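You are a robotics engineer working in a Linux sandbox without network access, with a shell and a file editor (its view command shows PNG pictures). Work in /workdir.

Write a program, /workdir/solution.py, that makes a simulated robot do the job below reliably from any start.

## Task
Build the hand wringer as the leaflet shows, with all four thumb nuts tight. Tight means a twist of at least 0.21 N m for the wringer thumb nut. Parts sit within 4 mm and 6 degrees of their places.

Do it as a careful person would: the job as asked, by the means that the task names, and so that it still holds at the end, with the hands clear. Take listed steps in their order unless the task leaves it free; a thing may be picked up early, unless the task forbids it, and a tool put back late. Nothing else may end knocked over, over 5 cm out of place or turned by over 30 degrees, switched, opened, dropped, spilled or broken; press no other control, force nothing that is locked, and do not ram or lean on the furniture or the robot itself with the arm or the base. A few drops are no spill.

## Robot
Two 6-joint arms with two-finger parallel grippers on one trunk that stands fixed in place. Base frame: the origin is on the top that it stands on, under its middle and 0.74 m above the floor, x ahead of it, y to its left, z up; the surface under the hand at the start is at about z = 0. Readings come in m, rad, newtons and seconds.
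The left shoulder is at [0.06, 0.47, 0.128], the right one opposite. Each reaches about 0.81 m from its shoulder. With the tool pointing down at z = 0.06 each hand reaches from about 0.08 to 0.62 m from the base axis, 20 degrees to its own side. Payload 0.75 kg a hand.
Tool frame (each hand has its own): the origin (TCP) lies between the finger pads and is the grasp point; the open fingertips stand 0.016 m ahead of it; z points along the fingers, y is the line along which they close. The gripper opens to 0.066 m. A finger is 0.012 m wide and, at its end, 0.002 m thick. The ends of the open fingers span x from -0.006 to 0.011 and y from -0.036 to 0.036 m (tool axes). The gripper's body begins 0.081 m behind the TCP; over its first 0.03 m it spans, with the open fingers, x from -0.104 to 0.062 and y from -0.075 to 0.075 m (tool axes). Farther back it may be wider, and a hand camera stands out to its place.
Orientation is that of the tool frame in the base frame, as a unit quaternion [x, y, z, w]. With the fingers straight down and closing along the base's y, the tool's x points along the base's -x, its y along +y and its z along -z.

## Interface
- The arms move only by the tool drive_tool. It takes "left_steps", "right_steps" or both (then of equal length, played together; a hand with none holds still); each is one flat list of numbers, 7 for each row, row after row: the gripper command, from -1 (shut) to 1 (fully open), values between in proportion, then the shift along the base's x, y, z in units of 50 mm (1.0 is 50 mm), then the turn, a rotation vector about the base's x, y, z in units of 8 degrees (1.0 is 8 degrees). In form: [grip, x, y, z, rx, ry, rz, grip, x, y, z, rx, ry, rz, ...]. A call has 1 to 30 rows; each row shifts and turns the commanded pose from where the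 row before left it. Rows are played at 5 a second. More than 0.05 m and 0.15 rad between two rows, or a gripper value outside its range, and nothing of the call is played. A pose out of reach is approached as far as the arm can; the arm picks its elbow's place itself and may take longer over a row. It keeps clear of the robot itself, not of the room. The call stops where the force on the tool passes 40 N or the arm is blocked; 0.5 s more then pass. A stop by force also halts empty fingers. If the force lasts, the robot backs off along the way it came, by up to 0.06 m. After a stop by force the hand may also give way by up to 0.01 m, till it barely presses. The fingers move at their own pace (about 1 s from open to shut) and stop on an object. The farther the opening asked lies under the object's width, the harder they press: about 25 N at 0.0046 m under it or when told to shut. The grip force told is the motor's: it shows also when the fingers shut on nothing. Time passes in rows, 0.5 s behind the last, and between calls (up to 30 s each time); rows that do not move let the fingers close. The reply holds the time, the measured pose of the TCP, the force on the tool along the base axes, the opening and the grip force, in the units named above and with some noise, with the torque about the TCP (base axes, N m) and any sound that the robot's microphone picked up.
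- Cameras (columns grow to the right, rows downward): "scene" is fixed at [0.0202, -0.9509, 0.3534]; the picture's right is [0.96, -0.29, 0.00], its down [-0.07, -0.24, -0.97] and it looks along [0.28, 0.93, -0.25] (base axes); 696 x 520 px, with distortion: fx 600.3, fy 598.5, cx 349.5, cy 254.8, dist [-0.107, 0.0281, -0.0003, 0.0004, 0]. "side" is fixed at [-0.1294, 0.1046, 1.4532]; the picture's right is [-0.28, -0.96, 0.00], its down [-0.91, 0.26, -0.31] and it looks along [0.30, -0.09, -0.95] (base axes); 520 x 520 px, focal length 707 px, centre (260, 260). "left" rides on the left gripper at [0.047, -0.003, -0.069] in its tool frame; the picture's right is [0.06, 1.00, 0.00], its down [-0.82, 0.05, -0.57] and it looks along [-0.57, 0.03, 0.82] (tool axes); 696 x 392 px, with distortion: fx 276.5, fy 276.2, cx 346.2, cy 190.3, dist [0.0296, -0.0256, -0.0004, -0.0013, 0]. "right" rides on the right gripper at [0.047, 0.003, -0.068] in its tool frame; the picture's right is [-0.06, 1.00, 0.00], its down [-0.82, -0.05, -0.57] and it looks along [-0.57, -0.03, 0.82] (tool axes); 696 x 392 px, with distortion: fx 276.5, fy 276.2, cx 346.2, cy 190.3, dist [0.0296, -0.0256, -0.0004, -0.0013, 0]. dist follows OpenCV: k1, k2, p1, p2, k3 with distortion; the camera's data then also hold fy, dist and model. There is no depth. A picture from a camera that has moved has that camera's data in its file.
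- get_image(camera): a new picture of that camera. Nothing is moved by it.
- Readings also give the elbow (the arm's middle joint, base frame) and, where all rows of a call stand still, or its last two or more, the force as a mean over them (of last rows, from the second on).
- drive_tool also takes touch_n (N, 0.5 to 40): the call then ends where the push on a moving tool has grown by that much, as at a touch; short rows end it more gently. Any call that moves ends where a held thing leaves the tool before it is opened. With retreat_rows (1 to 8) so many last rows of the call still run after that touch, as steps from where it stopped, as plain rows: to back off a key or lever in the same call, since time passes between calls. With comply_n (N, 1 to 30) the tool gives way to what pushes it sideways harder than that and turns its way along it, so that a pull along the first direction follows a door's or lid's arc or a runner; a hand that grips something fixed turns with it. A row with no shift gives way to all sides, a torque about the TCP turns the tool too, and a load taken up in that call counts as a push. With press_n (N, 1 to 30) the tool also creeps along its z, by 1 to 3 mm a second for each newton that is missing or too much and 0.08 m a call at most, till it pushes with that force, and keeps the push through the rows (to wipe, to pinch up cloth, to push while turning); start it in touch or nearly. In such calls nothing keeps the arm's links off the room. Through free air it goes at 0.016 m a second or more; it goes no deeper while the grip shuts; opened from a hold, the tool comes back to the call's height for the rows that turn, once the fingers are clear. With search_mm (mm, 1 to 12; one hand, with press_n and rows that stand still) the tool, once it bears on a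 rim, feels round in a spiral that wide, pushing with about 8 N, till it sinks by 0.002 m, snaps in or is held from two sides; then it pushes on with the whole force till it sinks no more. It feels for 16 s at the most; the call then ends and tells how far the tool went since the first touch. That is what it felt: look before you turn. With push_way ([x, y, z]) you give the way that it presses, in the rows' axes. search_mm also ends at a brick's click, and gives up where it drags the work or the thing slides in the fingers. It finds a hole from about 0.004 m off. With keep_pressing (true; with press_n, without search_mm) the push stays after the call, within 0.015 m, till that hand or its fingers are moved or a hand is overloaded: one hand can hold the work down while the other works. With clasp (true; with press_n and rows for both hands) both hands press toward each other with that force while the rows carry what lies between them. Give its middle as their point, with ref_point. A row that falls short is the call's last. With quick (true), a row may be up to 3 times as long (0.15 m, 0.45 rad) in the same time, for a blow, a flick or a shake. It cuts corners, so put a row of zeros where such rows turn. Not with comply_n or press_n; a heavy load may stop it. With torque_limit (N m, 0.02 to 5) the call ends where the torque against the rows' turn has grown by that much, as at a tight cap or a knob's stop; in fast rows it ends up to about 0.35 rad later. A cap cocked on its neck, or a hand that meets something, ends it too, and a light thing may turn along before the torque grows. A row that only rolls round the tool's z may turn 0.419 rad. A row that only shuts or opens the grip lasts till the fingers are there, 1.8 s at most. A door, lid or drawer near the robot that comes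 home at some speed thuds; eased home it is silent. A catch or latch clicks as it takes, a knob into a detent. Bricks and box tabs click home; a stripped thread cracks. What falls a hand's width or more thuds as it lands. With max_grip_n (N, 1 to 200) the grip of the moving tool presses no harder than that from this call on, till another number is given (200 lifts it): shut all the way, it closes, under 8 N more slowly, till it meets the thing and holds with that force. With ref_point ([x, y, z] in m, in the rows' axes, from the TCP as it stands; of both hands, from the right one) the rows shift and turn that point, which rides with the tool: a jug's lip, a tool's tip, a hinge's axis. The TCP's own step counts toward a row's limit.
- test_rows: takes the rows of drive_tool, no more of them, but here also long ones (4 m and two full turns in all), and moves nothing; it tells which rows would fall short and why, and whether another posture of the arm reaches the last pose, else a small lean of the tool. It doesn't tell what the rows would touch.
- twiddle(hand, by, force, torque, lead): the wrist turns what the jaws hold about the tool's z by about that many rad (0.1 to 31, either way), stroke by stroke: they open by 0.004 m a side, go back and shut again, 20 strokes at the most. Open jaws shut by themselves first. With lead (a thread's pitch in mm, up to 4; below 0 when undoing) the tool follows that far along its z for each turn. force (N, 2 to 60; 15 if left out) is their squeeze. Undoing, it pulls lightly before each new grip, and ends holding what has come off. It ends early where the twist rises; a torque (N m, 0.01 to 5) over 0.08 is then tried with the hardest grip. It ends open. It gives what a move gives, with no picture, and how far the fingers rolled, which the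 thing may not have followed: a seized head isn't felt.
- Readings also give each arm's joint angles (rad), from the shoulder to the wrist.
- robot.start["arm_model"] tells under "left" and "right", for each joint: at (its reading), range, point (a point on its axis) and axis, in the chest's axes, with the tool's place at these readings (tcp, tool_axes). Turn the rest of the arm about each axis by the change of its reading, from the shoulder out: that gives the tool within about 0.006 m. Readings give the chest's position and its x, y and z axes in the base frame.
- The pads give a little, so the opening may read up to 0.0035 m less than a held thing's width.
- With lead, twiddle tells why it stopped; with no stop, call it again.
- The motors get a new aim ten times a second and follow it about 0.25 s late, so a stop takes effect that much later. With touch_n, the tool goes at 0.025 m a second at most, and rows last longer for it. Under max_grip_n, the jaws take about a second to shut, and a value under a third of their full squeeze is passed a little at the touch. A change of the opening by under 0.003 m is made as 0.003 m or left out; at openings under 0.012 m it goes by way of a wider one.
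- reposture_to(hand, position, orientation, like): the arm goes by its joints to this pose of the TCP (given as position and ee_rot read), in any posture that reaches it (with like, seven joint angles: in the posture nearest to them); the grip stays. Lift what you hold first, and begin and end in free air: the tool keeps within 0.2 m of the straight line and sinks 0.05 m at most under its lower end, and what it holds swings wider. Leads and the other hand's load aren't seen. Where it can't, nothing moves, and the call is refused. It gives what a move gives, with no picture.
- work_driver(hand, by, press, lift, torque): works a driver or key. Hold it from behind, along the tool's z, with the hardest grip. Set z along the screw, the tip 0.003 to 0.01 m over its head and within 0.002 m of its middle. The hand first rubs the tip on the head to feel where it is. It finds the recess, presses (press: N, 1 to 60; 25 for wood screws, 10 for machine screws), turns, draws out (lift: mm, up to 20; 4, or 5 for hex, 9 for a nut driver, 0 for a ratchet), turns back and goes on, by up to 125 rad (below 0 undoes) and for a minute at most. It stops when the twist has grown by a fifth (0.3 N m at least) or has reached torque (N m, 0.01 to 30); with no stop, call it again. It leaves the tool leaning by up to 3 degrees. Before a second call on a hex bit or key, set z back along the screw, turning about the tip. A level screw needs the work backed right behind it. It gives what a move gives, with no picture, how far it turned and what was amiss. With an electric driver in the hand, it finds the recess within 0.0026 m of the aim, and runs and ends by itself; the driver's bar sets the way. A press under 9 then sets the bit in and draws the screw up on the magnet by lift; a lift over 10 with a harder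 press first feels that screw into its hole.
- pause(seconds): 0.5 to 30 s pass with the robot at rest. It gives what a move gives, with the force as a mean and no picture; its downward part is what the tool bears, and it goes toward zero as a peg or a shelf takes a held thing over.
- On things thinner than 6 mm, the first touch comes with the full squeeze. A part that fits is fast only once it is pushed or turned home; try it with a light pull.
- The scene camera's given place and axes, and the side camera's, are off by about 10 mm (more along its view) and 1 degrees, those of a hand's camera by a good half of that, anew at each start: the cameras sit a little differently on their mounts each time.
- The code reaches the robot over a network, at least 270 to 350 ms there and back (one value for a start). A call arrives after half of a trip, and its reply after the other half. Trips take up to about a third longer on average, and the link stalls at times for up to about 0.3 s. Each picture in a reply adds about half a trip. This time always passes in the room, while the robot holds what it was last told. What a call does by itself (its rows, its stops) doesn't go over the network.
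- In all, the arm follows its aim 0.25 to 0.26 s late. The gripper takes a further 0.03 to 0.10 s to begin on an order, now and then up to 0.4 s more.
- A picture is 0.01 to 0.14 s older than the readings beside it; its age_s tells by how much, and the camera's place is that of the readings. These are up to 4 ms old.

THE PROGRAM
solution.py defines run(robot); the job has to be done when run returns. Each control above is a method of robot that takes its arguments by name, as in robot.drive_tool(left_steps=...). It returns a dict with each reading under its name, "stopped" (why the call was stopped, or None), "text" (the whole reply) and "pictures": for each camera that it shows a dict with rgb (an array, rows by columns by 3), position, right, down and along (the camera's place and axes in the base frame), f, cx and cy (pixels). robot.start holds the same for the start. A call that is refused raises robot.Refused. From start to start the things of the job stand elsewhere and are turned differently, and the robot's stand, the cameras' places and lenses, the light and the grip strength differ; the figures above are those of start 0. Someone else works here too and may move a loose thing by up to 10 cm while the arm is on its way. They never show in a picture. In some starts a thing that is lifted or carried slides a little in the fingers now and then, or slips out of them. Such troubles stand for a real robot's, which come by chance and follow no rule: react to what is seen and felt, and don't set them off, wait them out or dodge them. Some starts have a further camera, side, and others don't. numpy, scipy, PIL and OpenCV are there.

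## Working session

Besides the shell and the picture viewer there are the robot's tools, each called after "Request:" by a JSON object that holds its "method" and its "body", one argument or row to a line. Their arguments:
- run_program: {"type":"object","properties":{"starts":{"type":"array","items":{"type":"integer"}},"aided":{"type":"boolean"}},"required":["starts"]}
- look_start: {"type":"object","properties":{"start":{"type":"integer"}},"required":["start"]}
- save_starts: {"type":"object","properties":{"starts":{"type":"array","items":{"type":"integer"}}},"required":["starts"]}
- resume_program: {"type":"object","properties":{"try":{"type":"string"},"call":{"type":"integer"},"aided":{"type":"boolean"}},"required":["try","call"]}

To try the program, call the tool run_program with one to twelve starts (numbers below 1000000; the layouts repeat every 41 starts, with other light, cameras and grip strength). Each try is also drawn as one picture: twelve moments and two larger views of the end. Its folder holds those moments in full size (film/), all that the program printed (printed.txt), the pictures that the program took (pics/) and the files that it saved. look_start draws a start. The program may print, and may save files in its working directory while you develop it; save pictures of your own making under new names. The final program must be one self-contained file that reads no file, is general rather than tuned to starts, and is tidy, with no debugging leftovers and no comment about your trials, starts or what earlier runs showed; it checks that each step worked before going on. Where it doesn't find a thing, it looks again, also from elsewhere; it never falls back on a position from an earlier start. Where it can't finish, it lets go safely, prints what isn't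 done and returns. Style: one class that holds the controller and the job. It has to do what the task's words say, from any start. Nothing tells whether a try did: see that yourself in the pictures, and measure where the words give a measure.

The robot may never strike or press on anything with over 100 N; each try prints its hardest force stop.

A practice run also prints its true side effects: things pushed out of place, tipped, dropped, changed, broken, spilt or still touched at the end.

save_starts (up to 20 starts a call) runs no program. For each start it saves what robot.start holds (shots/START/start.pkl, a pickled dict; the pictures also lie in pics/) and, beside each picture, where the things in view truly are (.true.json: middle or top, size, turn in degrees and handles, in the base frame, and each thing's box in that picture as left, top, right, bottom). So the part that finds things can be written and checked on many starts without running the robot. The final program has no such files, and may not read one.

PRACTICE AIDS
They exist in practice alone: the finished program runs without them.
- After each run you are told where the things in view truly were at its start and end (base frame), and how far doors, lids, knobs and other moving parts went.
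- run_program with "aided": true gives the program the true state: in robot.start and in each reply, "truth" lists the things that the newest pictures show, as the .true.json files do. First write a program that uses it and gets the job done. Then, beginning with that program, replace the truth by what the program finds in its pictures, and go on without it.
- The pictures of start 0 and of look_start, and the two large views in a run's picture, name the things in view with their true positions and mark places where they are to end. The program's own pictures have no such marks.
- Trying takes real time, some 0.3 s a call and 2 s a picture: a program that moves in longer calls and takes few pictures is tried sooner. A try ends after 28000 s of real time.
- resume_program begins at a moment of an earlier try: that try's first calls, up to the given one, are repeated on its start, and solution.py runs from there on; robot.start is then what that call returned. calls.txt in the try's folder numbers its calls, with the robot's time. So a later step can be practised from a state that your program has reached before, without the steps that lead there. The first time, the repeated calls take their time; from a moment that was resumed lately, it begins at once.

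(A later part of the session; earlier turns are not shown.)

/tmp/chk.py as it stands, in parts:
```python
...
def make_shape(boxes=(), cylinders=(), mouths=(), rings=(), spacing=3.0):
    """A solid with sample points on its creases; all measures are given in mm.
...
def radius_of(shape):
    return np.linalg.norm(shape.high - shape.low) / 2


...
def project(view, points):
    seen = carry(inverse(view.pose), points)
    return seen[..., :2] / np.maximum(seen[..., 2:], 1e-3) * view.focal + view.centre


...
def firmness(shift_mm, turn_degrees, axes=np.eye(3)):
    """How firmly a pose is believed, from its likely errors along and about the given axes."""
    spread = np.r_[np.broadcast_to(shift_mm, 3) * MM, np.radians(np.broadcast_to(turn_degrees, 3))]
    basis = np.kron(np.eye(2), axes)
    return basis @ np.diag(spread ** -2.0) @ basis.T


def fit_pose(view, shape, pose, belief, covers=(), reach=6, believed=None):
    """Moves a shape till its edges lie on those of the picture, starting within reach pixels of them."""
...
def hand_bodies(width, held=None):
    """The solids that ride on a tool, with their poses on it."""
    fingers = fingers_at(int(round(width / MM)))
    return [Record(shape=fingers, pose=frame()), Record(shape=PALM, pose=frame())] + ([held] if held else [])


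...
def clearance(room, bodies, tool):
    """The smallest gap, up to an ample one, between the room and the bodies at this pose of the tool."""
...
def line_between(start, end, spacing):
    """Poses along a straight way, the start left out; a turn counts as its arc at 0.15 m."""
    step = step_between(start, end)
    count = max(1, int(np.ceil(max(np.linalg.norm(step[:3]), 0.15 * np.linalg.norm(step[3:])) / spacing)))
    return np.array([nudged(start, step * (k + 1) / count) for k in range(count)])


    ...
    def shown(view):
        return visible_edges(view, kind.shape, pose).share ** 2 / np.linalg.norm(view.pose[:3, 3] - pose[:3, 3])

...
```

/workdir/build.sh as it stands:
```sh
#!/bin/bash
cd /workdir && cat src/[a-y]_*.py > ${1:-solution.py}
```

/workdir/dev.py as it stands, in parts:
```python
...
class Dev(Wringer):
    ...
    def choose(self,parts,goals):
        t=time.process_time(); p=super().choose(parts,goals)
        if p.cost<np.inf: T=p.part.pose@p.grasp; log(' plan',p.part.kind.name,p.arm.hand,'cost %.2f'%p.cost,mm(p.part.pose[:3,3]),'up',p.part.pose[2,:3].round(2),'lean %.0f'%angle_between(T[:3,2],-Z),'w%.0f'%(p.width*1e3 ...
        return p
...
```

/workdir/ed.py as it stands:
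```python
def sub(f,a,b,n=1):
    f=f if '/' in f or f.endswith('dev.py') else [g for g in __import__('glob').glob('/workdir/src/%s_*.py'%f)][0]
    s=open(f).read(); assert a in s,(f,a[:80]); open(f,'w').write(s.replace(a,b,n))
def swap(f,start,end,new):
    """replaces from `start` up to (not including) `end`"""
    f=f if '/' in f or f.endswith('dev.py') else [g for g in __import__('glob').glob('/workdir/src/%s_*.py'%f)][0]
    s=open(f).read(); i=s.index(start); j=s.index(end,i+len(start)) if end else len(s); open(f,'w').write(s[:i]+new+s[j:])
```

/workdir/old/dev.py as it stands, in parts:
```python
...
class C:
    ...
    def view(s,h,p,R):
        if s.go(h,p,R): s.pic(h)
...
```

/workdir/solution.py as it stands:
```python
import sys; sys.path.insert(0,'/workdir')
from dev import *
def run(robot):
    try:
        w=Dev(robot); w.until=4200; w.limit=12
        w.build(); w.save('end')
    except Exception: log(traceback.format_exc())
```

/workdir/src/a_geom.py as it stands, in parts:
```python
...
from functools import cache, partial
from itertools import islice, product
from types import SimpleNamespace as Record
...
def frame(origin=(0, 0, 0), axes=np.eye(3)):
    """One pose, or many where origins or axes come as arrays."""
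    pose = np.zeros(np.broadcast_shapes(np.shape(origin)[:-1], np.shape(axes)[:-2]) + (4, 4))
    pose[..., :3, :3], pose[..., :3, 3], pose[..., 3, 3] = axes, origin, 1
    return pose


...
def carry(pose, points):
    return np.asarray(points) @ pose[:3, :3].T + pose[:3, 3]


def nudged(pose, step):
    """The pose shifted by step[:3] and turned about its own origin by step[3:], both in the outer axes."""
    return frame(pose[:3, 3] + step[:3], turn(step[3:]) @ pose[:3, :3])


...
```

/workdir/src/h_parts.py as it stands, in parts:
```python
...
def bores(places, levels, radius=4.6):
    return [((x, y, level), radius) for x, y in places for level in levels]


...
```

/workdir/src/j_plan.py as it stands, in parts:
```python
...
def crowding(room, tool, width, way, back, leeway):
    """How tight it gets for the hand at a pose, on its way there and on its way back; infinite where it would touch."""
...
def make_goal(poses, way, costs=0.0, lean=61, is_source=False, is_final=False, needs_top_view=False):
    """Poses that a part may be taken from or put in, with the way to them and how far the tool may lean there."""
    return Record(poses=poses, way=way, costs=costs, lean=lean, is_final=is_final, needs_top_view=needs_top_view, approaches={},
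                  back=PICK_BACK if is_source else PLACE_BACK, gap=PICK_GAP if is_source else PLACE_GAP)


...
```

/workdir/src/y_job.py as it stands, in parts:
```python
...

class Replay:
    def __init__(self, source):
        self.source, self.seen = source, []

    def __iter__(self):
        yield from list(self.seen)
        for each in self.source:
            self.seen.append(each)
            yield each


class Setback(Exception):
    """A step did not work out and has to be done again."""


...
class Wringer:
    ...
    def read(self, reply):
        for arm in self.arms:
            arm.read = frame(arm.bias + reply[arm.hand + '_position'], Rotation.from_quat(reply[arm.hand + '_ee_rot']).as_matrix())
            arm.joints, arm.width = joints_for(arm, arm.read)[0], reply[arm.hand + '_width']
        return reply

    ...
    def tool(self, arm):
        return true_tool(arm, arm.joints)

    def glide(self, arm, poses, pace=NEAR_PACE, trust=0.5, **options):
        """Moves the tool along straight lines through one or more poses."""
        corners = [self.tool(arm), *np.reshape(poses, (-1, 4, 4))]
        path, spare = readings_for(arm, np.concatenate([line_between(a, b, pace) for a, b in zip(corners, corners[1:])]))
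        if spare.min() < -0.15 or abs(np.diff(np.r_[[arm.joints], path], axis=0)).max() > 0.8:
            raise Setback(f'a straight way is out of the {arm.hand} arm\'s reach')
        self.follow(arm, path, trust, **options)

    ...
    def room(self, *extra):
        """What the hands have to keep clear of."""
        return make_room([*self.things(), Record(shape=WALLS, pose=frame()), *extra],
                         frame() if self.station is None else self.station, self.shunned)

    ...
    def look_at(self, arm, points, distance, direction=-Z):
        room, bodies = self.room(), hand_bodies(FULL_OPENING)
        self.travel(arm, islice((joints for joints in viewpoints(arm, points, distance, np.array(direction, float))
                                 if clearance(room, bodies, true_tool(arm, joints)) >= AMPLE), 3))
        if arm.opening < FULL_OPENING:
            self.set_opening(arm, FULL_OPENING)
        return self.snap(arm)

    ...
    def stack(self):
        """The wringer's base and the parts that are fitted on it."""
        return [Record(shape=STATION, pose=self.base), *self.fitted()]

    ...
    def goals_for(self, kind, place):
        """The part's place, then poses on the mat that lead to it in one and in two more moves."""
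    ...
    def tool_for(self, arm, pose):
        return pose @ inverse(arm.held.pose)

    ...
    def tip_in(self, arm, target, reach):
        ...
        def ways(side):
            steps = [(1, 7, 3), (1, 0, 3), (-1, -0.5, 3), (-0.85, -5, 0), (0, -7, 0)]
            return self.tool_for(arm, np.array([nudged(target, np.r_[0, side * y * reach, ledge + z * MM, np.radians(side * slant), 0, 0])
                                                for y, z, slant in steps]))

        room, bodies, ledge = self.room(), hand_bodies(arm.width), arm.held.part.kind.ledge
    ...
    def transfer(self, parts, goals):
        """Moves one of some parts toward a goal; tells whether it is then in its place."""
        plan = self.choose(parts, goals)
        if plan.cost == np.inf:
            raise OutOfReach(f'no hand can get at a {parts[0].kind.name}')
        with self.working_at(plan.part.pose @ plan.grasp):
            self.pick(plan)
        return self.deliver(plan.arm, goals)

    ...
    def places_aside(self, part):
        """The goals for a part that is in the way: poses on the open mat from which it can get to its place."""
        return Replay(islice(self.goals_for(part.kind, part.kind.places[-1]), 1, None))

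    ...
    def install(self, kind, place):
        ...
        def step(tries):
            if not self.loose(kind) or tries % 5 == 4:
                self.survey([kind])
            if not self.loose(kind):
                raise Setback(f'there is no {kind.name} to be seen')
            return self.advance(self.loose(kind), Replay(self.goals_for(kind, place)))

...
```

```bash
cd /workdir && cat src/k_find.py
```

```text
# ---------------------------------------------------------------- finding things in pictures

SURE, DOUBTFUL = 0.64, 0.5


def tints_of(rgb):
    """Redness, yellowness and lightness, as logarithms."""
    red, green, blue = np.moveaxis(np.log(rgb + 6), -1, 0)
    return np.stack([red - green, green - blue, green], -1)


def mat_tints(views, station):
    grid = carry(station, [(x, y, 0) for x in np.arange(-0.22, 0.09, 0.01) for y in np.arange(-0.4, 0.4, 0.01)])
    seen = [(view, project(view, grid)) for view in views]
    return np.median(np.concatenate([tints_of(sample(view.rgb, pixels[falls_on(view.usable, pixels)]))
                                     for view, pixels in seen]), axis=0)


def likeness_of(view, colour):
    """How much each pixel looks like one of the parts' colours, judged against the mat as this camera shows it."""
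    if not hasattr(view, 'colours'):
        red, yellow, light = np.moveaxis(tints_of(view.rgb) - view.arm.mat.astype(np.float32), -1, 0)
        scarlet, brass = ramp(red - 0.3 * yellow, 0.3, 0.5), ramp(yellow - red, 0.16, 0.34)
        shade = cv2.blur(np.dstack([light * view.usable, view.usable]), (int(view.focal[0] * 0.4),) * 2)
        bright = ramp(light - shade[..., 0] / (shade[..., 1] + 1e-3), 0.03, 0.25)
        brown = ramp(red - 0.6 * yellow, 0.05, 0.11) * (1 - scarlet)
        glaring = ramp(view.rgb[..., 0], 222, 238) * ramp(red, -0.04, 0)
        view.colours = {'red': scarlet, 'brown': brown, 'green': ramp(-red, 0.15, 0.3),
                        'brass': np.maximum(brass, ramp(view.rgb[..., 1], 238, 250)) * ramp(red, -0.3, -0.15),
                        'tan': np.maximum(ramp(red, 0.04, 0.11), glaring) * (1 - scarlet) * (1 - brass) * (1 - 0.8 * brown),
                        'cream': bright * ramp(-red, -0.09, -0.04) * ramp(red, -0.2, -0.13),
                        'white': ramp(-yellow, 0.02, 0.08) * ramp(light, -0.9, -0.3)}
        view.colours['cream and red'] = np.maximum(view.colours['cream'], scarlet)
    return view.colours[colour] * view.usable


def search_station(view, pose, reach):
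    likeness = likeness_of(view, 'green')
    for slide, yaws in ((reach, (-10, -5, 0, 5, 10)), (0.02, (-2, 0, 2))):
        pose, score = max((match_shape(view, STATION, frame(pose[:3, 3], yawed(yaw) @ pose[:3, :3]), likeness, slide)
                           for yaw in yaws), key=lambda each: each[1])
    return pose, score


def fit_station(view, pose, covers=()):
    """The best of several fits, since the base's many parallel edges can catch a single one."""
    belief, scatter = firmness(20, 4), np.random.default_rng(0).normal(0, [4 * MM] * 3 + [0.02] * 3, (6, 6))
    best = max((fit_pose(view, STATION, pose, belief, covers, reach) for reach in (5, 16)), key=lambda fit: fit.support)
    for step in scatter:
        best = max(best, fit_pose(view, STATION, nudged(best.pose, step), belief, covers, 8), key=lambda fit: fit.support)
    return best


def fit_standing(view, shape, pose, covers):
    """The fit of a shape that has slid about on the mat, from many starts round a pose and round the best match of colour."""
    steps = [np.r_[x, y, 0, 0, 0, np.radians(yaw)] for x, y, yaw in product(*[np.arange(-6, 7) * 4 * MM] * 2, np.arange(-9, 10, 1.5))]
    starts = [start for rough in (pose, search_station(view, pose, 0.1)[0])
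              for start in likeliest(view, shape, np.array([nudged(rough, step) for step in steps]), rough, covers, 3)]
    return max((fit_pose(view, shape, start, firmness((6, 6, 1.5), (0.25, 0.25, 2)), covers, 8) for start in starts),
               key=lambda fit: fit.support)


def grounded(station, shape, pose):
    """The pose raised or lowered till the shape rests on the table, the mat (not on its very edge) or the rollers' cradles."""
    x, y, z = carry(inverse(station) @ pose, probes_of(shape)).T
    floor = np.where(np.min([x - MAT.low[0], MAT.high[0] - x, MAT.high[1] - abs(y)], axis=0) > 3.5 * MM, 0, -MAT_TOP)
    floor[(abs(abs(x + 0.14) - 0.04) < 0.015) & (abs(abs(y - 0.29) - 0.096) < 0.003)] = CRADLE_SEAT
    return shifted(pose, Z * (floor - z).max())


def covers_of(view, things, pose, radius):
    """Those things that may hide something of this size at this pose."""
    def spread(centre, size):
        return np.degrees(np.arcsin(min(1, size / np.linalg.norm(centre - eye))))

    eye, found = view.pose[:3, 3], []
    for each in things:
        centre, size = carry(each.pose, (each.shape.low + each.shape.high) / 2), radius_of(each.shape)
        if angle_between(centre - eye, pose[:3, 3] - eye) < spread(centre, size) + spread(pose[:3, 3], radius):
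            found.append(each)
    return found


def is_overturned(view, kind, pose):
    """Whether a near view shows the rim of a nut's hub on the face that is taken for the plain one."""
    eye = carry(inverse(pose), view.pose[:3, 3])
    return (kind is NUT and np.linalg.norm(eye) < 0.17 and angle_between(eye, Z) < 55
            and fit_pose(view, HUB_RIM, pose, firmness((1, 1, 2), 1), reach=3.5).support > 0.48)


def rated(view, kind, fit):
    """The fit with a rating of how well edges and colour bear it out."""
    def likeness_within(shape, colour):
        inner = (silhouette(view, shape, fit.pose) > 0) & view.usable
        outer = (cv2.dilate(inner.view(np.uint8), np.ones((7, 7))) > inner) & view.usable
        return [likeness_of(view, colour)[area].sum() / max(area.sum(), 20) for area in (inner, outer)]

    within, around = likeness_within(kind.shape, kind.colour)
    marked = min(within, likeness_within(*kind.mark)[0]) if kind.mark else within
    fit.rating = (fit.support + 0.15 * (within - around)) * min(1, 2.5 * marked) * min(1, 0.45 + fit.share)
    return fit


def fit_lying(view, kind, station, pose, covers, reach=6):
    """Fits a part that rests on the ground; it counts as level unless a slight slant fits clearly better."""
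    for width in (reach, 3.5):
        fit = fit_pose(view, kind.shape, pose, firmness((15, 15, 1.5), (12, 12, 20)), covers, width,
                       grounded(station, kind.shape, pose))
        pose = fit.pose
    ups = kind.rest_ups @ pose[:3, :3].T
    up = ups[ups[:, 2].argmax()]
    if angle_between(up, Z) < 10:
        pose = grounded(station, kind.shape, frame(pose[:3, 3], swing(up, Z) @ pose[:3, :3]))
        level = fit_pose(view, kind.shape, pose, firmness((15, 15, 1), (0.15, 0.15, 20)), covers, 5)
        fit = level if level.support > fit.support - 0.06 else fit
    return rated(view, kind, fit)


def search_part(view, kind, station, spot, reach, things):
    """The best fit of a kind of part within reach of a spot, however it lies.

    Beside the mat, where the wood has the colour of some parts, the edges alone get a second go."""
    def matches(picture, poses, slide, trust):
        likeness = trust * likeness_of(picture, kind.colour)
        found = [match_shape(picture, kind.shape, grounded(station, kind.shape, pose), likeness, slide) for pose in poses]
        return [pose for pose, _ in sorted(found, key=lambda each: -each[1])]

    radius, rough, fits = radius_of(kind.shape), view, []
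    while radius * rough.focal[0] > 45 * np.linalg.norm(spot - view.pose[:3, 3]):
        rough = halved(rough)
    covers, place = covers_of(view, things, frame(spot), radius + reach), carry(inverse(station), spot)
    is_well_on_mat = np.all((place > MAT.low + radius)[:2] & (place < MAT.high - radius)[:2])
    for trust in (1, 0):
        for pose in matches(rough, frame(spot, kind.attitudes), reach, trust)[:4]:
            pose = matches(view, [frame(pose[:3, 3], yawed(yaw) @ pose[:3, :3]) for yaw in (-5, 0, 5)], 0.008, trust)[0]
            fits.append(fit_lying(view, kind, station, pose, covers))
        best = max(fits, key=lambda fit: fit.rating)
        if best.rating > SURE or is_well_on_mat:
            break
    return best


def rating_in_all(views, kind, station, pose, things):
    """The mean rating of a pose over the views that show the most of it, from nearest by."""
    def shown(view):
        return visible_edges(view, kind.shape, pose).share ** 2 / np.linalg.norm(view.pose[:3, 3] - pose[:3, 3])

    views = sorted(views, key=shown)[-3:]
    fits = [fit_lying(view, kind, station, pose, covers_of(view, things, pose, radius_of(kind.shape)), 4) for view in views]
    return np.average([fit.rating for fit in fits], weights=[(shown(view) * fit.share) ** 2 + 1e-9 for view, fit in zip(views, fits)])


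def hunting_ground(view, kind, station, things, near):
    """Where a view shows the table, free of known things, and how much each spot there hints at a kind of part."""
    small = halved(view)
    ground = point_at_height(small, np.dstack(np.indices(small.usable.shape)[::-1]), 0.02)
    x, y, _ = np.moveaxis(carry(inverse(station), ground), -1, 0)
    distance = np.linalg.norm(ground - view.pose[:3, 3], axis=-1)
    free = small.usable & (x > -0.36) & (x < 0.25) & (abs(y) < 0.58) & (distance < 0.42)
    for each in things:
        free &= cv2.dilate(silhouette(small, each.shape, each.pose), np.ones((5, 5))) == 0
    field = cv2.pyrDown(edge_field(view)) * free[..., None]
    layers = np.dstack([field, np.linalg.norm(field, axis=-1), likeness_of(small, kind.colour) * free])
    size = int(min(radius_of(kind.shape), 0.07) * small.focal[0] / view.pose[2, 3]) | 1
    layers = cv2.blur(cv2.blur(layers, (size, size)), (size, size))
    varied = np.maximum(layers[..., 2] - 0.85 * np.linalg.norm(layers[..., :2], axis=-1), 0)
    favour = 1 - distance + (0 if near is None else 2 * np.exp(-np.sum((ground - near)[..., :2] ** 2, axis=-1) / 0.05 ** 2))
    favour *= 1 + (x > MAT.low[0] + 0.02) * (x < MAT.high[0] - 0.02) * (abs(y) < MAT.high[1] - 0.02)
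    return Record(view=view, ground=ground, hints=layers[..., 3] * np.sqrt(varied) * favour * free)


def hunt(views, kind, station, things, count, near=None):
    """Fits of up to so many parts of a kind that the views show besides the known things."""
    grounds, fits = [hunting_ground(view, kind, station, things, near) for view in views], []
    radius = radius_of(kind.shape)
    for attempt in range(2 * count + len(views) + 2):
        best = max(grounds, key=lambda each: each.hints.max())
        if best.hints.max() < 0.04 or sum(fit.rating > SURE for fit in fits) >= count:
            break
        spot = best.ground.reshape(-1, 3)[best.hints.argmax()]
        if attempt < 2 and near is not None and np.linalg.norm(spot - near) < radius:
            fit = search_part(best.view, kind, station, near, 0.02, things)
        else:
            fit = search_part(best.view, kind, station, spot, 0.7 * radius + 0.005, things)
        for each in grounds:
            each.hints[np.linalg.norm(each.ground - spot, axis=-1) < 0.7 * min(radius, 0.06)] *= 0 if each is best else 0.6
        if fit.rating > DOUBTFUL:
            fit.rating = rating_in_all(views, kind, station, fit.pose, things)
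        if fit.rating > DOUBTFUL:
            rivals = [each for each in fits if overlap(kind.shape, fit.pose, each.pose)]
            if all(fit.rating > each.rating for each in rivals):
                fits = [each for each in fits if all(each is not rival for rival in rivals)] + [fit]
            for each in grounds if fit.rating > SURE else [best]:
                each.hints *= cv2.dilate(silhouette(halved(each.view), kind.shape, fit.pose), np.ones((5, 5))) == 0
    return sorted(fits, key=lambda fit: -fit.rating)[:count]


def overlap(shape, pose, other):
    return np.mean(distance_to(shape, carry(inverse(other) @ pose, probes_of(shape))) < 1 * MM) > 0.1


def aligned(kind, pose, reference):
    """Of the poses that look the same, the one nearest to a reference."""
    variants = pose @ kind.symmetries
    pose = variants[np.einsum('nij,ij->n', variants[:, :3, :3], reference[:3, :3]).argmax()]
    if kind.spin is None:
        return pose
    return frame(pose[:3, 3], swing(reference[:3, :3] @ kind.spin, pose[:3, :3] @ kind.spin) @ reference[:3, :3])


def flattening(view, point, share):
    """A view that shows what lies at a point flattened by a share between the fingers, which close across the picture."""
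    scale = 1 - share * np.array([1, -0.15])
    return Record(**{**vars(view), 'focal': view.focal * scale, 'centre': view.centre + (1 - scale) * (project(view, point) - view.centre)})


def fit_held(view, kind, tool, held, covers):
    """Fits a part in the fingers. The farther it would have slid or swung on the pads, the better it has to fit."""
    radius, pads, believed = radius_of(kind.shape), carry(tool, PAD), tool @ held
    view = flattening(view, believed[:3, 3], kind.squash)
    swings = np.linspace(-0.45, 0.45, 2 * int(max(0.45 * radius / (2 * MM), 4)) + 1)
    steps = np.arange(-5, 6) * 2 * MM
    slides = np.array(list(product([0] if kind.ledge else steps, [0], steps))) @ tool[:3, :3].T
    swung = np.array([frame(pads, turn(tool[:3, 1] * angle)) @ shifted(believed, -pads) for angle in swings])
    starts = likeliest(view, kind.shape, shifted(swung[:, None], slides).reshape(-1, 4, 4), believed, covers, 3)
    near, wide = (firmness((0.1 if kind.ledge else slide, 0.7, slide), np.array([1.5, swing, 1.5]) * min(1, 0.04 / radius), tool[:3, :3])
                  for slide, swing in ((0.5, 1.5), (2.5, 6)))
    fits = [fit_pose(view, kind.shape, believed, near, covers, 5)]
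    fits += [fit_pose(view, kind.shape, start, wide, covers, 8) for start in (believed, *starts)]

    def merit(fit):
        slid, swung = gap_between(believed, fit.pose)
        return fit.support - 0.05 * (fit is not fits[0]) - 6 * slid - 0.002 * swung

    return max(fits, key=merit)
```

```bash
cd /workdir && ./build.sh && python - <<'EOF'
import ast,re,collections
src=open('solution.py').read(); t=ast.parse(src)
names=collections.Counter(re.findall(r'[A-Za-z_][A-Za-z_0-9]*',src))
defs=[n.name for n in ast.walk(t) if isinstance(n,(ast.FunctionDef,ast.ClassDef))]
defs+=[x.id for n in t.body if isinstance(n,ast.Assign) for tt in n.targets for x in ast.walk(tt) if isinstance(x,ast.Name)]
defs+=[(a.asname or a.name) for n in t.body if isinstance(n,(ast.Import,ast.ImportFrom)) for a in n.names]
print('unused',[d for d in defs if names[d]<2])
for f in ast.walk(t):
    if isinstance(f,ast.FunctionDef):
        st={x.id for x in ast.walk(f) if isinstance(x,ast.Name) and isinstance(x.ctx,ast.Store)}|{a.arg for a in f.args.args}
        ld={x.id for x in ast.walk(f) if isinstance(x,ast.Name) and isinstance(x.ctx,ast.Load)}
        u=st-ld-{'_','self'}
        if u: print('local unused',f.name,u)
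L=src.split('\n'); print(len(L),'lines; >130:',sum(len(l)>130 for l in L),'max',max(map(len,L)))
print([n.name for n in t.body if isinstance(n,ast.ClassDef)])
print(re.findall(r'open\(|pickle|truth|print\(',src))
EOF
cat src/a_geom.py | sed -n 18,95p; cat src/d_arm.py src/f_calib.py
```

```text
unused ['__iter__']
2229 lines; >130: 18 max 141
['Replay', 'Setback', 'Stopped', 'Twisted', 'OutOfReach', 'Wringer']
['print(', 'print(']

# ---------------------------------------------------------------- rigid motions

def turn(rotvec):
    return cv2.Rodrigues(np.asarray(rotvec, float))[0]


def rotvec_of(matrix):
    return Rotation.from_matrix(matrix[..., :3, :3]).as_rotvec()


def frame(origin=(0, 0, 0), axes=np.eye(3)):
    """One pose, or many where origins or axes come as arrays."""
    pose = np.zeros(np.broadcast_shapes(np.shape(origin)[:-1], np.shape(axes)[:-2]) + (4, 4))
    pose[..., :3, :3], pose[..., :3, 3], pose[..., 3, 3] = axes, origin, 1
    return pose


def inverse(pose):
    return frame(-pose[:3, :3].T @ pose[:3, 3], pose[:3, :3].T)


def carry(pose, points):
    return np.asarray(points) @ pose[:3, :3].T + pose[:3, 3]


def nudged(pose, step):
    """The pose shifted by step[:3] and turned about its own origin by step[3:], both in the outer axes."""
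    return frame(pose[:3, 3] + step[:3], turn(step[3:]) @ pose[:3, :3])


def shifted(poses, offset):
    return frame(poses[..., :3, 3] + offset, poses[..., :3, :3])


def backed_off(tools, distance):
    return shifted(tools, -distance * tools[..., :3, 2])


def step_between(start, end):
    return np.concatenate([end[..., :3, 3] - start[..., :3, 3],
                           rotvec_of(end[..., :3, :3] @ np.swapaxes(start[..., :3, :3], -1, -2))], -1)


def gap_between(start, end):
    """The distance (m) and the angle (degrees) between two poses."""
    step = step_between(start, end)
    return np.linalg.norm(step[:3]), np.degrees(np.linalg.norm(step[3:]))


def unit(vector):
    return vector / (np.linalg.norm(vector, axis=-1, keepdims=True) + 1e-12)


def ramp(values, low, high):
    return np.clip((values - low) / (high - low), 0, 1)


def yawed(degrees):
    return turn(Z * np.radians(degrees))


def heading(vector):
    return np.degrees(np.arctan2(vector[1], vector[0]))


def angle_between(a, b):
    return np.degrees(np.arccos(np.clip(unit(a) @ unit(b), -1, 1)))


def swing(a, b):
    """The smallest rotation that takes direction a to direction b."""
    return turn(unit(np.cross(a, b)) * np.radians(angle_between(a, b)))


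# ---------------------------------------------------------------- arm kinematics

ELBOW_ROOM = 0.115


def make_arm(start, hand):
    """An arm's measures, from the model that the robot gives: waist, shoulder, elbow and a three-joint wrist."""
    model = start['arm_model'][hand]
    mirror = model['axis'][0][2]
    signs = np.array([mirror, 1, 1, mirror, 1, mirror])
    points, at = np.array(model['point']), signs * np.array(model['at'])[MOVING_JOINTS]
    upper = points[3] - points[1]
    outward = np.cos(at[0]) * upper[0] + np.sin(at[0]) * upper[1]
    return Record(hand=hand, side=1 if hand == 'left' else -1, signs=signs, bias=np.zeros(3),
                  limits=np.array(model['range'])[MOVING_JOINTS],
                  shoulder=points[1] + start['chest position'], bend=np.arctan2(outward, upper[2]) - at[1],
                  upper=np.linalg.norm(upper), fore=np.linalg.norm(points[5] - points[3]),
                  last=np.linalg.norm(np.array(model['tcp']) - points[5]))


def spun(axis, angles):
    """Rotations about the y (1) or z (2) axis, for any array of angles."""
    matrix = np.zeros(np.shape(angles) + (3, 3))
    matrix[..., axis, axis] = 1
    matrix[..., axis - 2, axis - 2] = matrix[..., axis - 1, axis - 1] = np.cos(angles)
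    matrix[..., axis - 1, axis - 2], matrix[..., axis - 2, axis - 1] = np.sin(angles), -np.sin(angles)
    return matrix


def linkage(arm, joints):
    """Elbow, wrist, joint axes and tool pose for one or many sets of joint angles."""
    q = np.moveaxis(np.asarray(joints, float), -1, 0)
    waist = spun(2, q[0])
    fore = waist @ spun(1, q[1] + q[2])
    rolled = fore @ spun(2, q[3])
    axes = rolled @ spun(1, q[4]) @ spun(2, q[5])
    elbow = arm.shoulder + arm.upper * (waist @ spun(1, q[1] + arm.bend))[..., 2]
    wrist = elbow + arm.fore * fore[..., 2]
    hinges = np.stack([waist[..., 2], waist[..., 1], waist[..., 1], fore[..., 2], rolled[..., 1], axes[..., 2]], -2)
    return Record(elbow=elbow, wrist=wrist, hinges=hinges, tool=frame(wrist + arm.last * axes[..., 2], axes))


def joints_for(arm, poses):
    """Joint angles for one or many tool poses, elbow up, and by how much (rad) they stay within the arm's range."""
    reach = poses[..., :3, 3] - arm.last * poses[..., :3, 2] - arm.shoulder
    span = np.linalg.norm(reach, axis=-1)
    cosine = (span ** 2 - arm.upper ** 2 - arm.fore ** 2) / (2 * arm.upper * arm.fore)
    fold = np.arccos(np.clip(cosine, -1, 1))
    waist = np.arctan2(reach[..., 1], reach[..., 0])
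    lean = np.arccos(reach[..., 2] / span) - np.arctan2(arm.fore * np.sin(fold), arm.upper + arm.fore * np.cos(fold))
    rest = np.swapaxes(spun(2, waist) @ spun(1, lean + fold), -1, -2) @ poses[..., :3, :3]
    joints = np.stack([waist, lean - arm.bend, fold + arm.bend, np.arctan2(rest[..., 1, 2], rest[..., 0, 2]),
                       np.arccos(np.clip(rest[..., 2, 2], -1, 1)), np.arctan2(rest[..., 2, 1], -rest[..., 2, 0])], -1)
    spare = np.minimum(joints - arm.limits[:, 0], arm.limits[:, 1] - joints).min(-1)
    elbow_out = arm.side * arm.upper * np.sin(lean) * np.sin(waist)
    return joints, np.min([spare, fold - 0.42 - np.maximum(cosine - 1, 0), joints[..., 4] - 0.25, 2.2 - abs(joints[..., 3]),
                           6 * (ELBOW_ROOM - elbow_out), 2 * (lean + 0.8)], axis=0)


def gravity_torques(arm, joints, load=0.0):
    """Roughly what gravity asks of each joint (N m), with a load (kg) at the fingers."""
    links = linkage(arm, joints)
    tip = links.tool[..., :3, 3]
    pivots = np.stack([links.elbow * 0 + arm.shoulder] * 2 + [links.elbow] + [links.wrist] * 3, -2)
    masses = (((arm.shoulder + links.elbow) / 2, 0.8, 2), ((links.elbow + links.wrist) / 2, 0.6, 3),
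              (0.55 * links.wrist + 0.45 * tip, 0.8, 6), (tip, load, 6))
    return sum(mass * (np.arange(6) < borne) * (np.cross(centre[..., None, :] - pivots, -9.81 * Z) * links.hinges).sum(-1)
               for centre, mass, borne in masses)


# ---------------------------------------------------------------- where the hands truly are

# An arm's errors: offsets of its joints (rad), how they bend under torque (rad / N m), and a step of the camera's mount.
ERROR_SPREAD = np.r_[0.01, 0.01, 0.012, 0.03, 0.03, 0.05, 1e-6, 0.001, 0.0015, 0.004, 0.004, 1e-6,
                     [0.5 * MM] * 3, [0.005] * 3]


def true_joints(arm, joints, errors):
    return joints + errors[:6] + errors[6:12] * gravity_torques(arm, joints)


def true_tool(arm, joints):
    return linkage(arm, true_joints(arm, joints, arm.errors)).tool


def readings_for(arm, poses):
    """The joint readings at which the tool truly takes the poses, and how far they stay within the arm's range."""
    wanted, spare = joints_for(arm, poses)
    joints = wanted - (true_joints(arm, wanted, arm.errors) - wanted)
    within = np.minimum(joints - arm.limits[:, 0], arm.limits[:, 1] - joints).min(-1) - 0.03
    return joints, np.min([spare, within, joints[..., 2] - arm.bend - 0.38], axis=0)


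def find_bias(views):
    """Where the pictures' data have the camera on the tool, and by how much the readings of position lie off these data."""
    slopes = np.concatenate([np.c_[view.reading[:3, :3], np.eye(3)] for view in views] + [0.3 * np.eye(6)[3:]])
    offsets = np.concatenate([view.stated[:3, 3] - view.reading[:3, 3] for view in views] + [np.zeros(3)])
    return np.split(np.linalg.lstsq(slopes, offsets, rcond=None)[0], 2)


def camera_mount(arm, errors):
    """The camera's pose on the tool; the step turns it about the fingertips, whose place in the picture is well known."""
    return frame(errors[12:15], turn(errors[15:18])) @ arm.mount


def make_sighting(arm, view, fit):
    """What a fit of the station in one view tells about the arm."""
    back = np.kron(np.eye(2), view.pose[:3, :3].T)
    firm = back @ fit.firmness @ back.T
    firm = firm @ np.linalg.inv(np.eye(6) + np.linalg.inv(firmness(0.6, 0.08)) @ firm)
    values, vectors = np.linalg.eigh((firm + firm.T) / 2)
    return Record(arm=arm, joints=view.joints, seen=inverse(view.pose) @ fit.pose,
                  root=(vectors * np.sqrt(np.maximum(values, 0))).T)


def calibrate(arms, sightings, station):
    """Fits both arms' errors and the station's place to all sightings; returns the station's pose."""
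    spread = np.r_[ERROR_SPREAD, ERROR_SPREAD, 0.1, 0.1, 0.1]

    def placed(values):
        return frame((values[36], values[37], MAT_TOP), turn(Z * values[38]))

    def misfits(values):
        rows = [(values - np.r_[np.zeros(36), start[36:]]) / spread]
        for arm, errors in zip(arms, (values[:18], values[18:36])):
            own = [each for each in sightings if each.arm is arm]
            if own:
                tools = linkage(arm, true_joints(arm, np.array([each.joints for each in own]), errors)).tool
                expected = np.linalg.inv(tools @ camera_mount(arm, errors)) @ placed(values)
                steps = step_between(expected, np.array([each.seen for each in own]))
                rows.append(np.einsum('nij,nj->ni', np.array([each.root for each in own]), steps).ravel())
        return np.concatenate(rows)

    start = np.r_[arms[0].errors, arms[1].errors, station[:2, 3], np.radians(heading(station[:, 0]))]
    values = least_squares(misfits, start, x_scale=spread, loss='soft_l1', f_scale=2.5, max_nfev=12).x
    arms[0].errors, arms[1].errors = values[:18], values[18:36]
    return placed(values)
```

```bash
cd /workdir && cat > /tmp/e3.py <<'EOF'
import sys; sys.path.insert(0,'/workdir')
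from ed import *
swap('y',"class Replay:","class Setback(","")
sub('a',"from itertools import islice, product","from itertools import islice, product, tee")
sub('y',"        plan = self.choose(parts, goals)\n","        planned, goals = tee(goals)\n        plan = self.choose(parts, planned)\n")
sub('y',"return Replay(islice(self.goals_for(part.kind, part.kind.places[-1]), 1, None))","return islice(self.goals_for(part.kind, part.kind.places[-1]), 1, None)")
sub('y',"Replay(self.goals_for(kind, place)))","self.goals_for(kind, place))")
EOF
python /tmp/e3.py && ./build.sh && grep -n "Replay\|tee(" solution.py dev.py; awk 'length>130{print FILENAME":"FNR": "$0}' src/*.py
```

```text
solution.py:2010:        planned, goals = tee(goals)
src/e_fingers.py:29:     fingers = Record(points=np.concatenate(points), along=np.concatenate(along), boxes=[], cylinders=[], mouths=[], spacing=2 * MM)
src/h_parts.py:41:                    (-104, -60, -22, 22, -135, -104), (-112, -23, -22, 22, -150, -114), (-35, 35, -35, 35, -220, -102)], spacing=50)
src/h_parts.py:109:                [((x, 0, 6.9), 1, 1.6, 168) for x in (-40.9, 40.9)] + [((0, y, 6.9), 0, 1.6, 81) for y in (-84.4, 84.4)], spacing=4),
src/h_parts.py:135:     'rubber buffer', make_shape([], [((0, 0, 0), 2, 8.9, 17.6), ((0, 0, 0), 2, 4.6, 19.6)], bores([(0, 0)], (-9.8, 9.8)), spacing=2),
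src/h_parts.py:139:     'yoke', make_shape([(-40, 40, 85.6, 111, -9.7, -0.3), (-40, 40, -111, -85.6, -9.7, -0.3), (-14.8, 14.8, -85.6, 85.6, -9.2, 9.2)], [],
src/j_plan.py:121:         gaps = [clearance(room, hand_bodies(arm.width, arm.held), each) for a, b in zip(way, way[1:]) for each in line_between(a, b, 5 * MM)]
src/j_plan.py:163:     return make_goal(variants[costs < np.inf].reshape(-1, 4, 4), [25 * MM * Z], np.repeat(costs[costs < np.inf], len(kind.symmetries)))
src/k_find.py:56:     steps = [np.r_[x, y, 0, 0, 0, np.radians(yaw)] for x, y, yaw in product(*[np.arange(-6, 7) * 4 * MM] * 2, np.arange(-9, 10, 1.5))]
src/k_find.py:150:     return np.average([fit.rating for fit in fits], weights=[(shown(view) * fit.share) ** 2 + 1e-9 for view, fit in zip(views, fits)])
src/k_find.py:214:     return Record(**{**vars(view), 'focal': view.focal * scale, 'centre': view.centre + (1 - scale) * (project(view, point) - view.centre)})
src/k_find.py:226:     near, wide = (firmness((0.1 if kind.ledge else slide, 0.7, slide), np.array([1.5, swing, 1.5]) * min(1, 0.04 / radius), tool[:3, :3])
src/y_job.py:7: SURVEY_SPOTS = [(-0.14, 0.29), (0.02, 0.29), (-0.2, 0.08), (-0.14, 0.42), (-0.24, -0.08), (-0.1, -0.12), (0.03, -0.25), (-0.11, -0.28),
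src/y_job.py:54:             arm.read = frame(arm.bias + reply[arm.hand + '_position'], Rotation.from_quat(reply[arm.hand + '_ee_rot']).as_matrix())
src/y_job.py:339:         return self.look_at(arm, carry(part.pose, part.shape.corners), 0.13 + radius_of(part.shape), (ahead, across * arm.side, -1))
src/y_job.py:387:         if shift > 12 * MM or turned > 15 or crowding(self.room(), tool, arm.opening, [], PICK_BACK / 2, part.leeway + MM) == np.inf:
src/y_job.py:554:         fit = fit_pose(view, part.shape, part.pose, firmness((2, 2, 1.5), 1), [each for each in self.stack() if each is not part], 5)
src/y_job.py:578:             return self.tool_for(arm, np.array([nudged(target, np.r_[0, side * y * reach, ledge + z * MM, np.radians(side * slant), 0, 0])
src/y_job.py:582:         self.glide(arm, max(ways(1), ways(-1), key=lambda tools: min(clearance(room, bodies, each) for each in tools)), 2 * MM, trust=0)
```

```bash
cd /workdir && cat > /tmp/e4.py <<'EOF'
import sys; sys.path.insert(0,'/workdir')
from ed import *
sub('e',"along=np.concatenate(along), boxes=[], cylinders=[], mouths=[], spacing=2 * MM)","along=np.concatenate(along),\n                     boxes=[], cylinders=[], mouths=[], spacing=2 * MM)")
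sub('h',"(-112, -23, -22, 22, -150, -114), (-35, 35, -35, 35, -220, -102)], spacing=50)","(-112, -23, -22, 22, -150, -114), (-35, 35, -35, 35, -220, -102)],\n                  spacing=50)")
sub('h',"+ [((0, y, 6.9), 0, 1.6, 81) for y in (-84.4, 84.4)], spacing=4),","+ [((0, y, 6.9), 0, 1.6, 81) for y in (-84.4, 84.4)],\n               spacing=4),")
sub('h',"    'rubber buffer', make_shape([], [((0, 0, 0), 2, 8.9","    'rubber buffer',\n    make_shape([], [((0, 0, 0), 2, 8.9")
sub('h',"""(-40, 40, -111, -85.6, -9.7, -0.3), (-14.8, 14.8, -85.6, 85.6, -9.2, 9.2)], [],
                       bores(""","""(-40, 40, -111, -85.6, -9.7, -0.3),
                        (-14.8, 14.8, -85.6, 85.6, -9.2, 9.2)], [], bores(""")
sub('j',"""        gaps = [clearance(room, hand_bodies(arm.width, arm.held), each) for a, b in zip(way, way[1:]) for each in line_between(a, b, 5 * MM)]
""","""        gaps = [clearance(room, hand_bodies(arm.width, arm.held), each)
                for a, b in zip(way, way[1:]) for each in line_between(a, b, 5 * MM)]
""")
sub('j',"""    return make_goal(variants[costs < np.inf].reshape(-1, 4, 4), [25 * MM * Z], np.repeat(costs[costs < np.inf], len(kind.symmetries)))
""","""    is_useful = costs < np.inf
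    return make_goal(variants[is_useful].reshape(-1, 4, 4), [25 * MM * Z], np.repeat(costs[is_useful], len(kind.symmetries)))
""")
sub('k',"""    steps = [np.r_[x, y, 0, 0, 0, np.radians(yaw)] for x, y, yaw in product(*[np.arange(-6, 7) * 4 * MM] * 2, np.arange(-9, 10, 1.5))]
""","""    slides = np.arange(-6, 7) * 4 * MM
    steps = [np.r_[x, y, 0, 0, 0, np.radians(yaw)] for x, y, yaw in product(slides, slides, np.arange(-9, 10, 1.5))]
""")
sub('k',"""    return np.average([fit.rating for fit in fits], weights=[(shown(view) * fit.share) ** 2 + 1e-9 for view, fit in zip(views, fits)])
""","""    weights = [(shown(view) * fit.share) ** 2 + 1e-9 for view, fit in zip(views, fits)]
    return np.average([fit.rating for fit in fits], weights=weights)
""")
sub('k',"""    return Record(**{**vars(view), 'focal': view.focal * scale, 'centre': view.centre + (1 - scale) * (project(view, point) - view.centre)})
""","""    centre = view.centre + (1 - scale) * (project(view, point) - view.centre)
    return Record(**{**vars(view), 'focal': view.focal * scale, 'centre': centre})
""")
sub('k',"""(firmness((0.1 if kind.ledge else slide, 0.7, slide), np.array([1.5, swing, 1.5]) * min(1, 0.04 / radius), tool[:3, :3])
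                  for slide, swing in""","""(firmness((0.1 if kind.ledge else slide, 0.7, slide),
                           np.array([1.5, swung, 1.5]) * min(1, 0.04 / radius), tool[:3, :3])
                  for slide, swung in""")
sub('y',"""(-0.1, -0.12), (0.03, -0.25), (-0.11, -0.28),
                (-0.25""","""(-0.1, -0.12), (0.03, -0.25),
                (-0.11, -0.28), (-0.25""")
sub('y',"""            arm.read = frame(arm.bias + reply[arm.hand + '_position'], Rotation.from_quat(reply[arm.hand + '_ee_rot']).as_matrix())
""","""            axes = Rotation.from_quat(reply[arm.hand + '_ee_rot']).as_matrix()
            arm.read = frame(arm.bias + reply[arm.hand + '_position'], axes)
""")
sub('y',"""        return self.look_at(arm, carry(part.pose, part.shape.corners), 0.13 + radius_of(part.shape), (ahead, across * arm.side, -1))
""","""        corners = carry(part.pose, part.shape.corners)
        return self.look_at(arm, corners, 0.13 + radius_of(part.shape), (ahead, across * arm.side, -1))
""")
sub('y',"""        if shift > 12 * MM or turned > 15 or crowding(self.room(), tool, arm.opening, [], PICK_BACK / 2, part.leeway + MM) == np.inf:
""","""        is_blocked = crowding(self.room(), tool, arm.opening, [], PICK_BACK / 2, part.leeway + MM) == np.inf
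        if shift > 12 * MM or turned > 15 or is_blocked:
""")
sub('y',"""        fit = fit_pose(view, part.shape, part.pose, firmness((2, 2, 1.5), 1), [each for each in self.stack() if each is not part], 5)
""","""        covers = [each for each in self.stack() if each is not part]
        fit = fit_pose(view, part.shape, part.pose, firmness((2, 2, 1.5), 1), covers, 5)
""")
sub('y',"""            steps = [(1, 7, 3), (1, 0, 3), (-1, -0.5, 3), (-0.85, -5, 0), (0, -7, 0)]
            return self.tool_for(arm, np.array([nudged(target, np.r_[0, side * y * reach, ledge + z * MM, np.radians(side * slant), 0, 0])
                                                for y, z, slant in steps]))
""","""            steps = [np.r_[0, side * y * reach, ledge + z * MM, np.radians(side * slant), 0, 0]
                     for y, z, slant in ((1, 7, 3), (1, 0, 3), (-1, -0.5, 3), (-0.85, -5, 0), (0, -7, 0))]
            return self.tool_for(arm, np.array([nudged(target, step) for step in steps]))
""")
sub('y',"""        self.glide(arm, max(ways(1), ways(-1), key=lambda tools: min(clearance(room, bodies, each) for each in tools)), 2 * MM, trust=0)
""","""        freer = max(ways(1), ways(-1), key=lambda tools: min(clearance(room, bodies, each) for each in tools))
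        self.glide(arm, freer, 2 * MM, trust=0)
""")
EOF
python /tmp/e4.py && ./build.sh && python -c "import ast;ast.parse(open('solution.py').read())" && awk 'length>130{print FILENAME":"FNR": "$0}' src/*.py; python -c "
import solution; print(solution.Wringer)"; rm -rf src_026; cp -r src src_026; python /tmp/n8.py '025_start71' 2>&1 | tail -3
```

```text
<class 'solution.Wringer'>
    goals=Replay(w.goals_for(kind,place)); plan=Wringer.choose(w,w.loose(kind),goals)
          ^^^^^^
NameError: name 'Replay' is not defined
```

```bash
cd /workdir && sed -i 's/goals=Replay(w.goals_for(kind,place)); plan=Wringer.choose(w,w.loose(kind),goals)/g0,goals=tee(w.goals_for(kind,place)); plan=Wringer.choose(w,w.loose(kind),g0)/' /tmp/n8.py && python /tmp/n8.py '025_start71' 2>&1 | tail -3; rm -f log.txt fits.pkl; cmp solution.py <(cat src/[a-y]_*.py) && echo same; df -h /workdir | tail -1
```

```text
025_start71 cpu 12 ta:l1.4 ta:r1.3 pr:l0.7 sh:l1.7 sh:r1.4 ru:l2.6 ru:r2.2 ru:r3.6 ru:r6.9>l3.6 yo:l1.8 th:l1.5 th:r2.3 th:r0.8 th:r0.7
same
/dev/vda        252G   21G   62G  25% /
```

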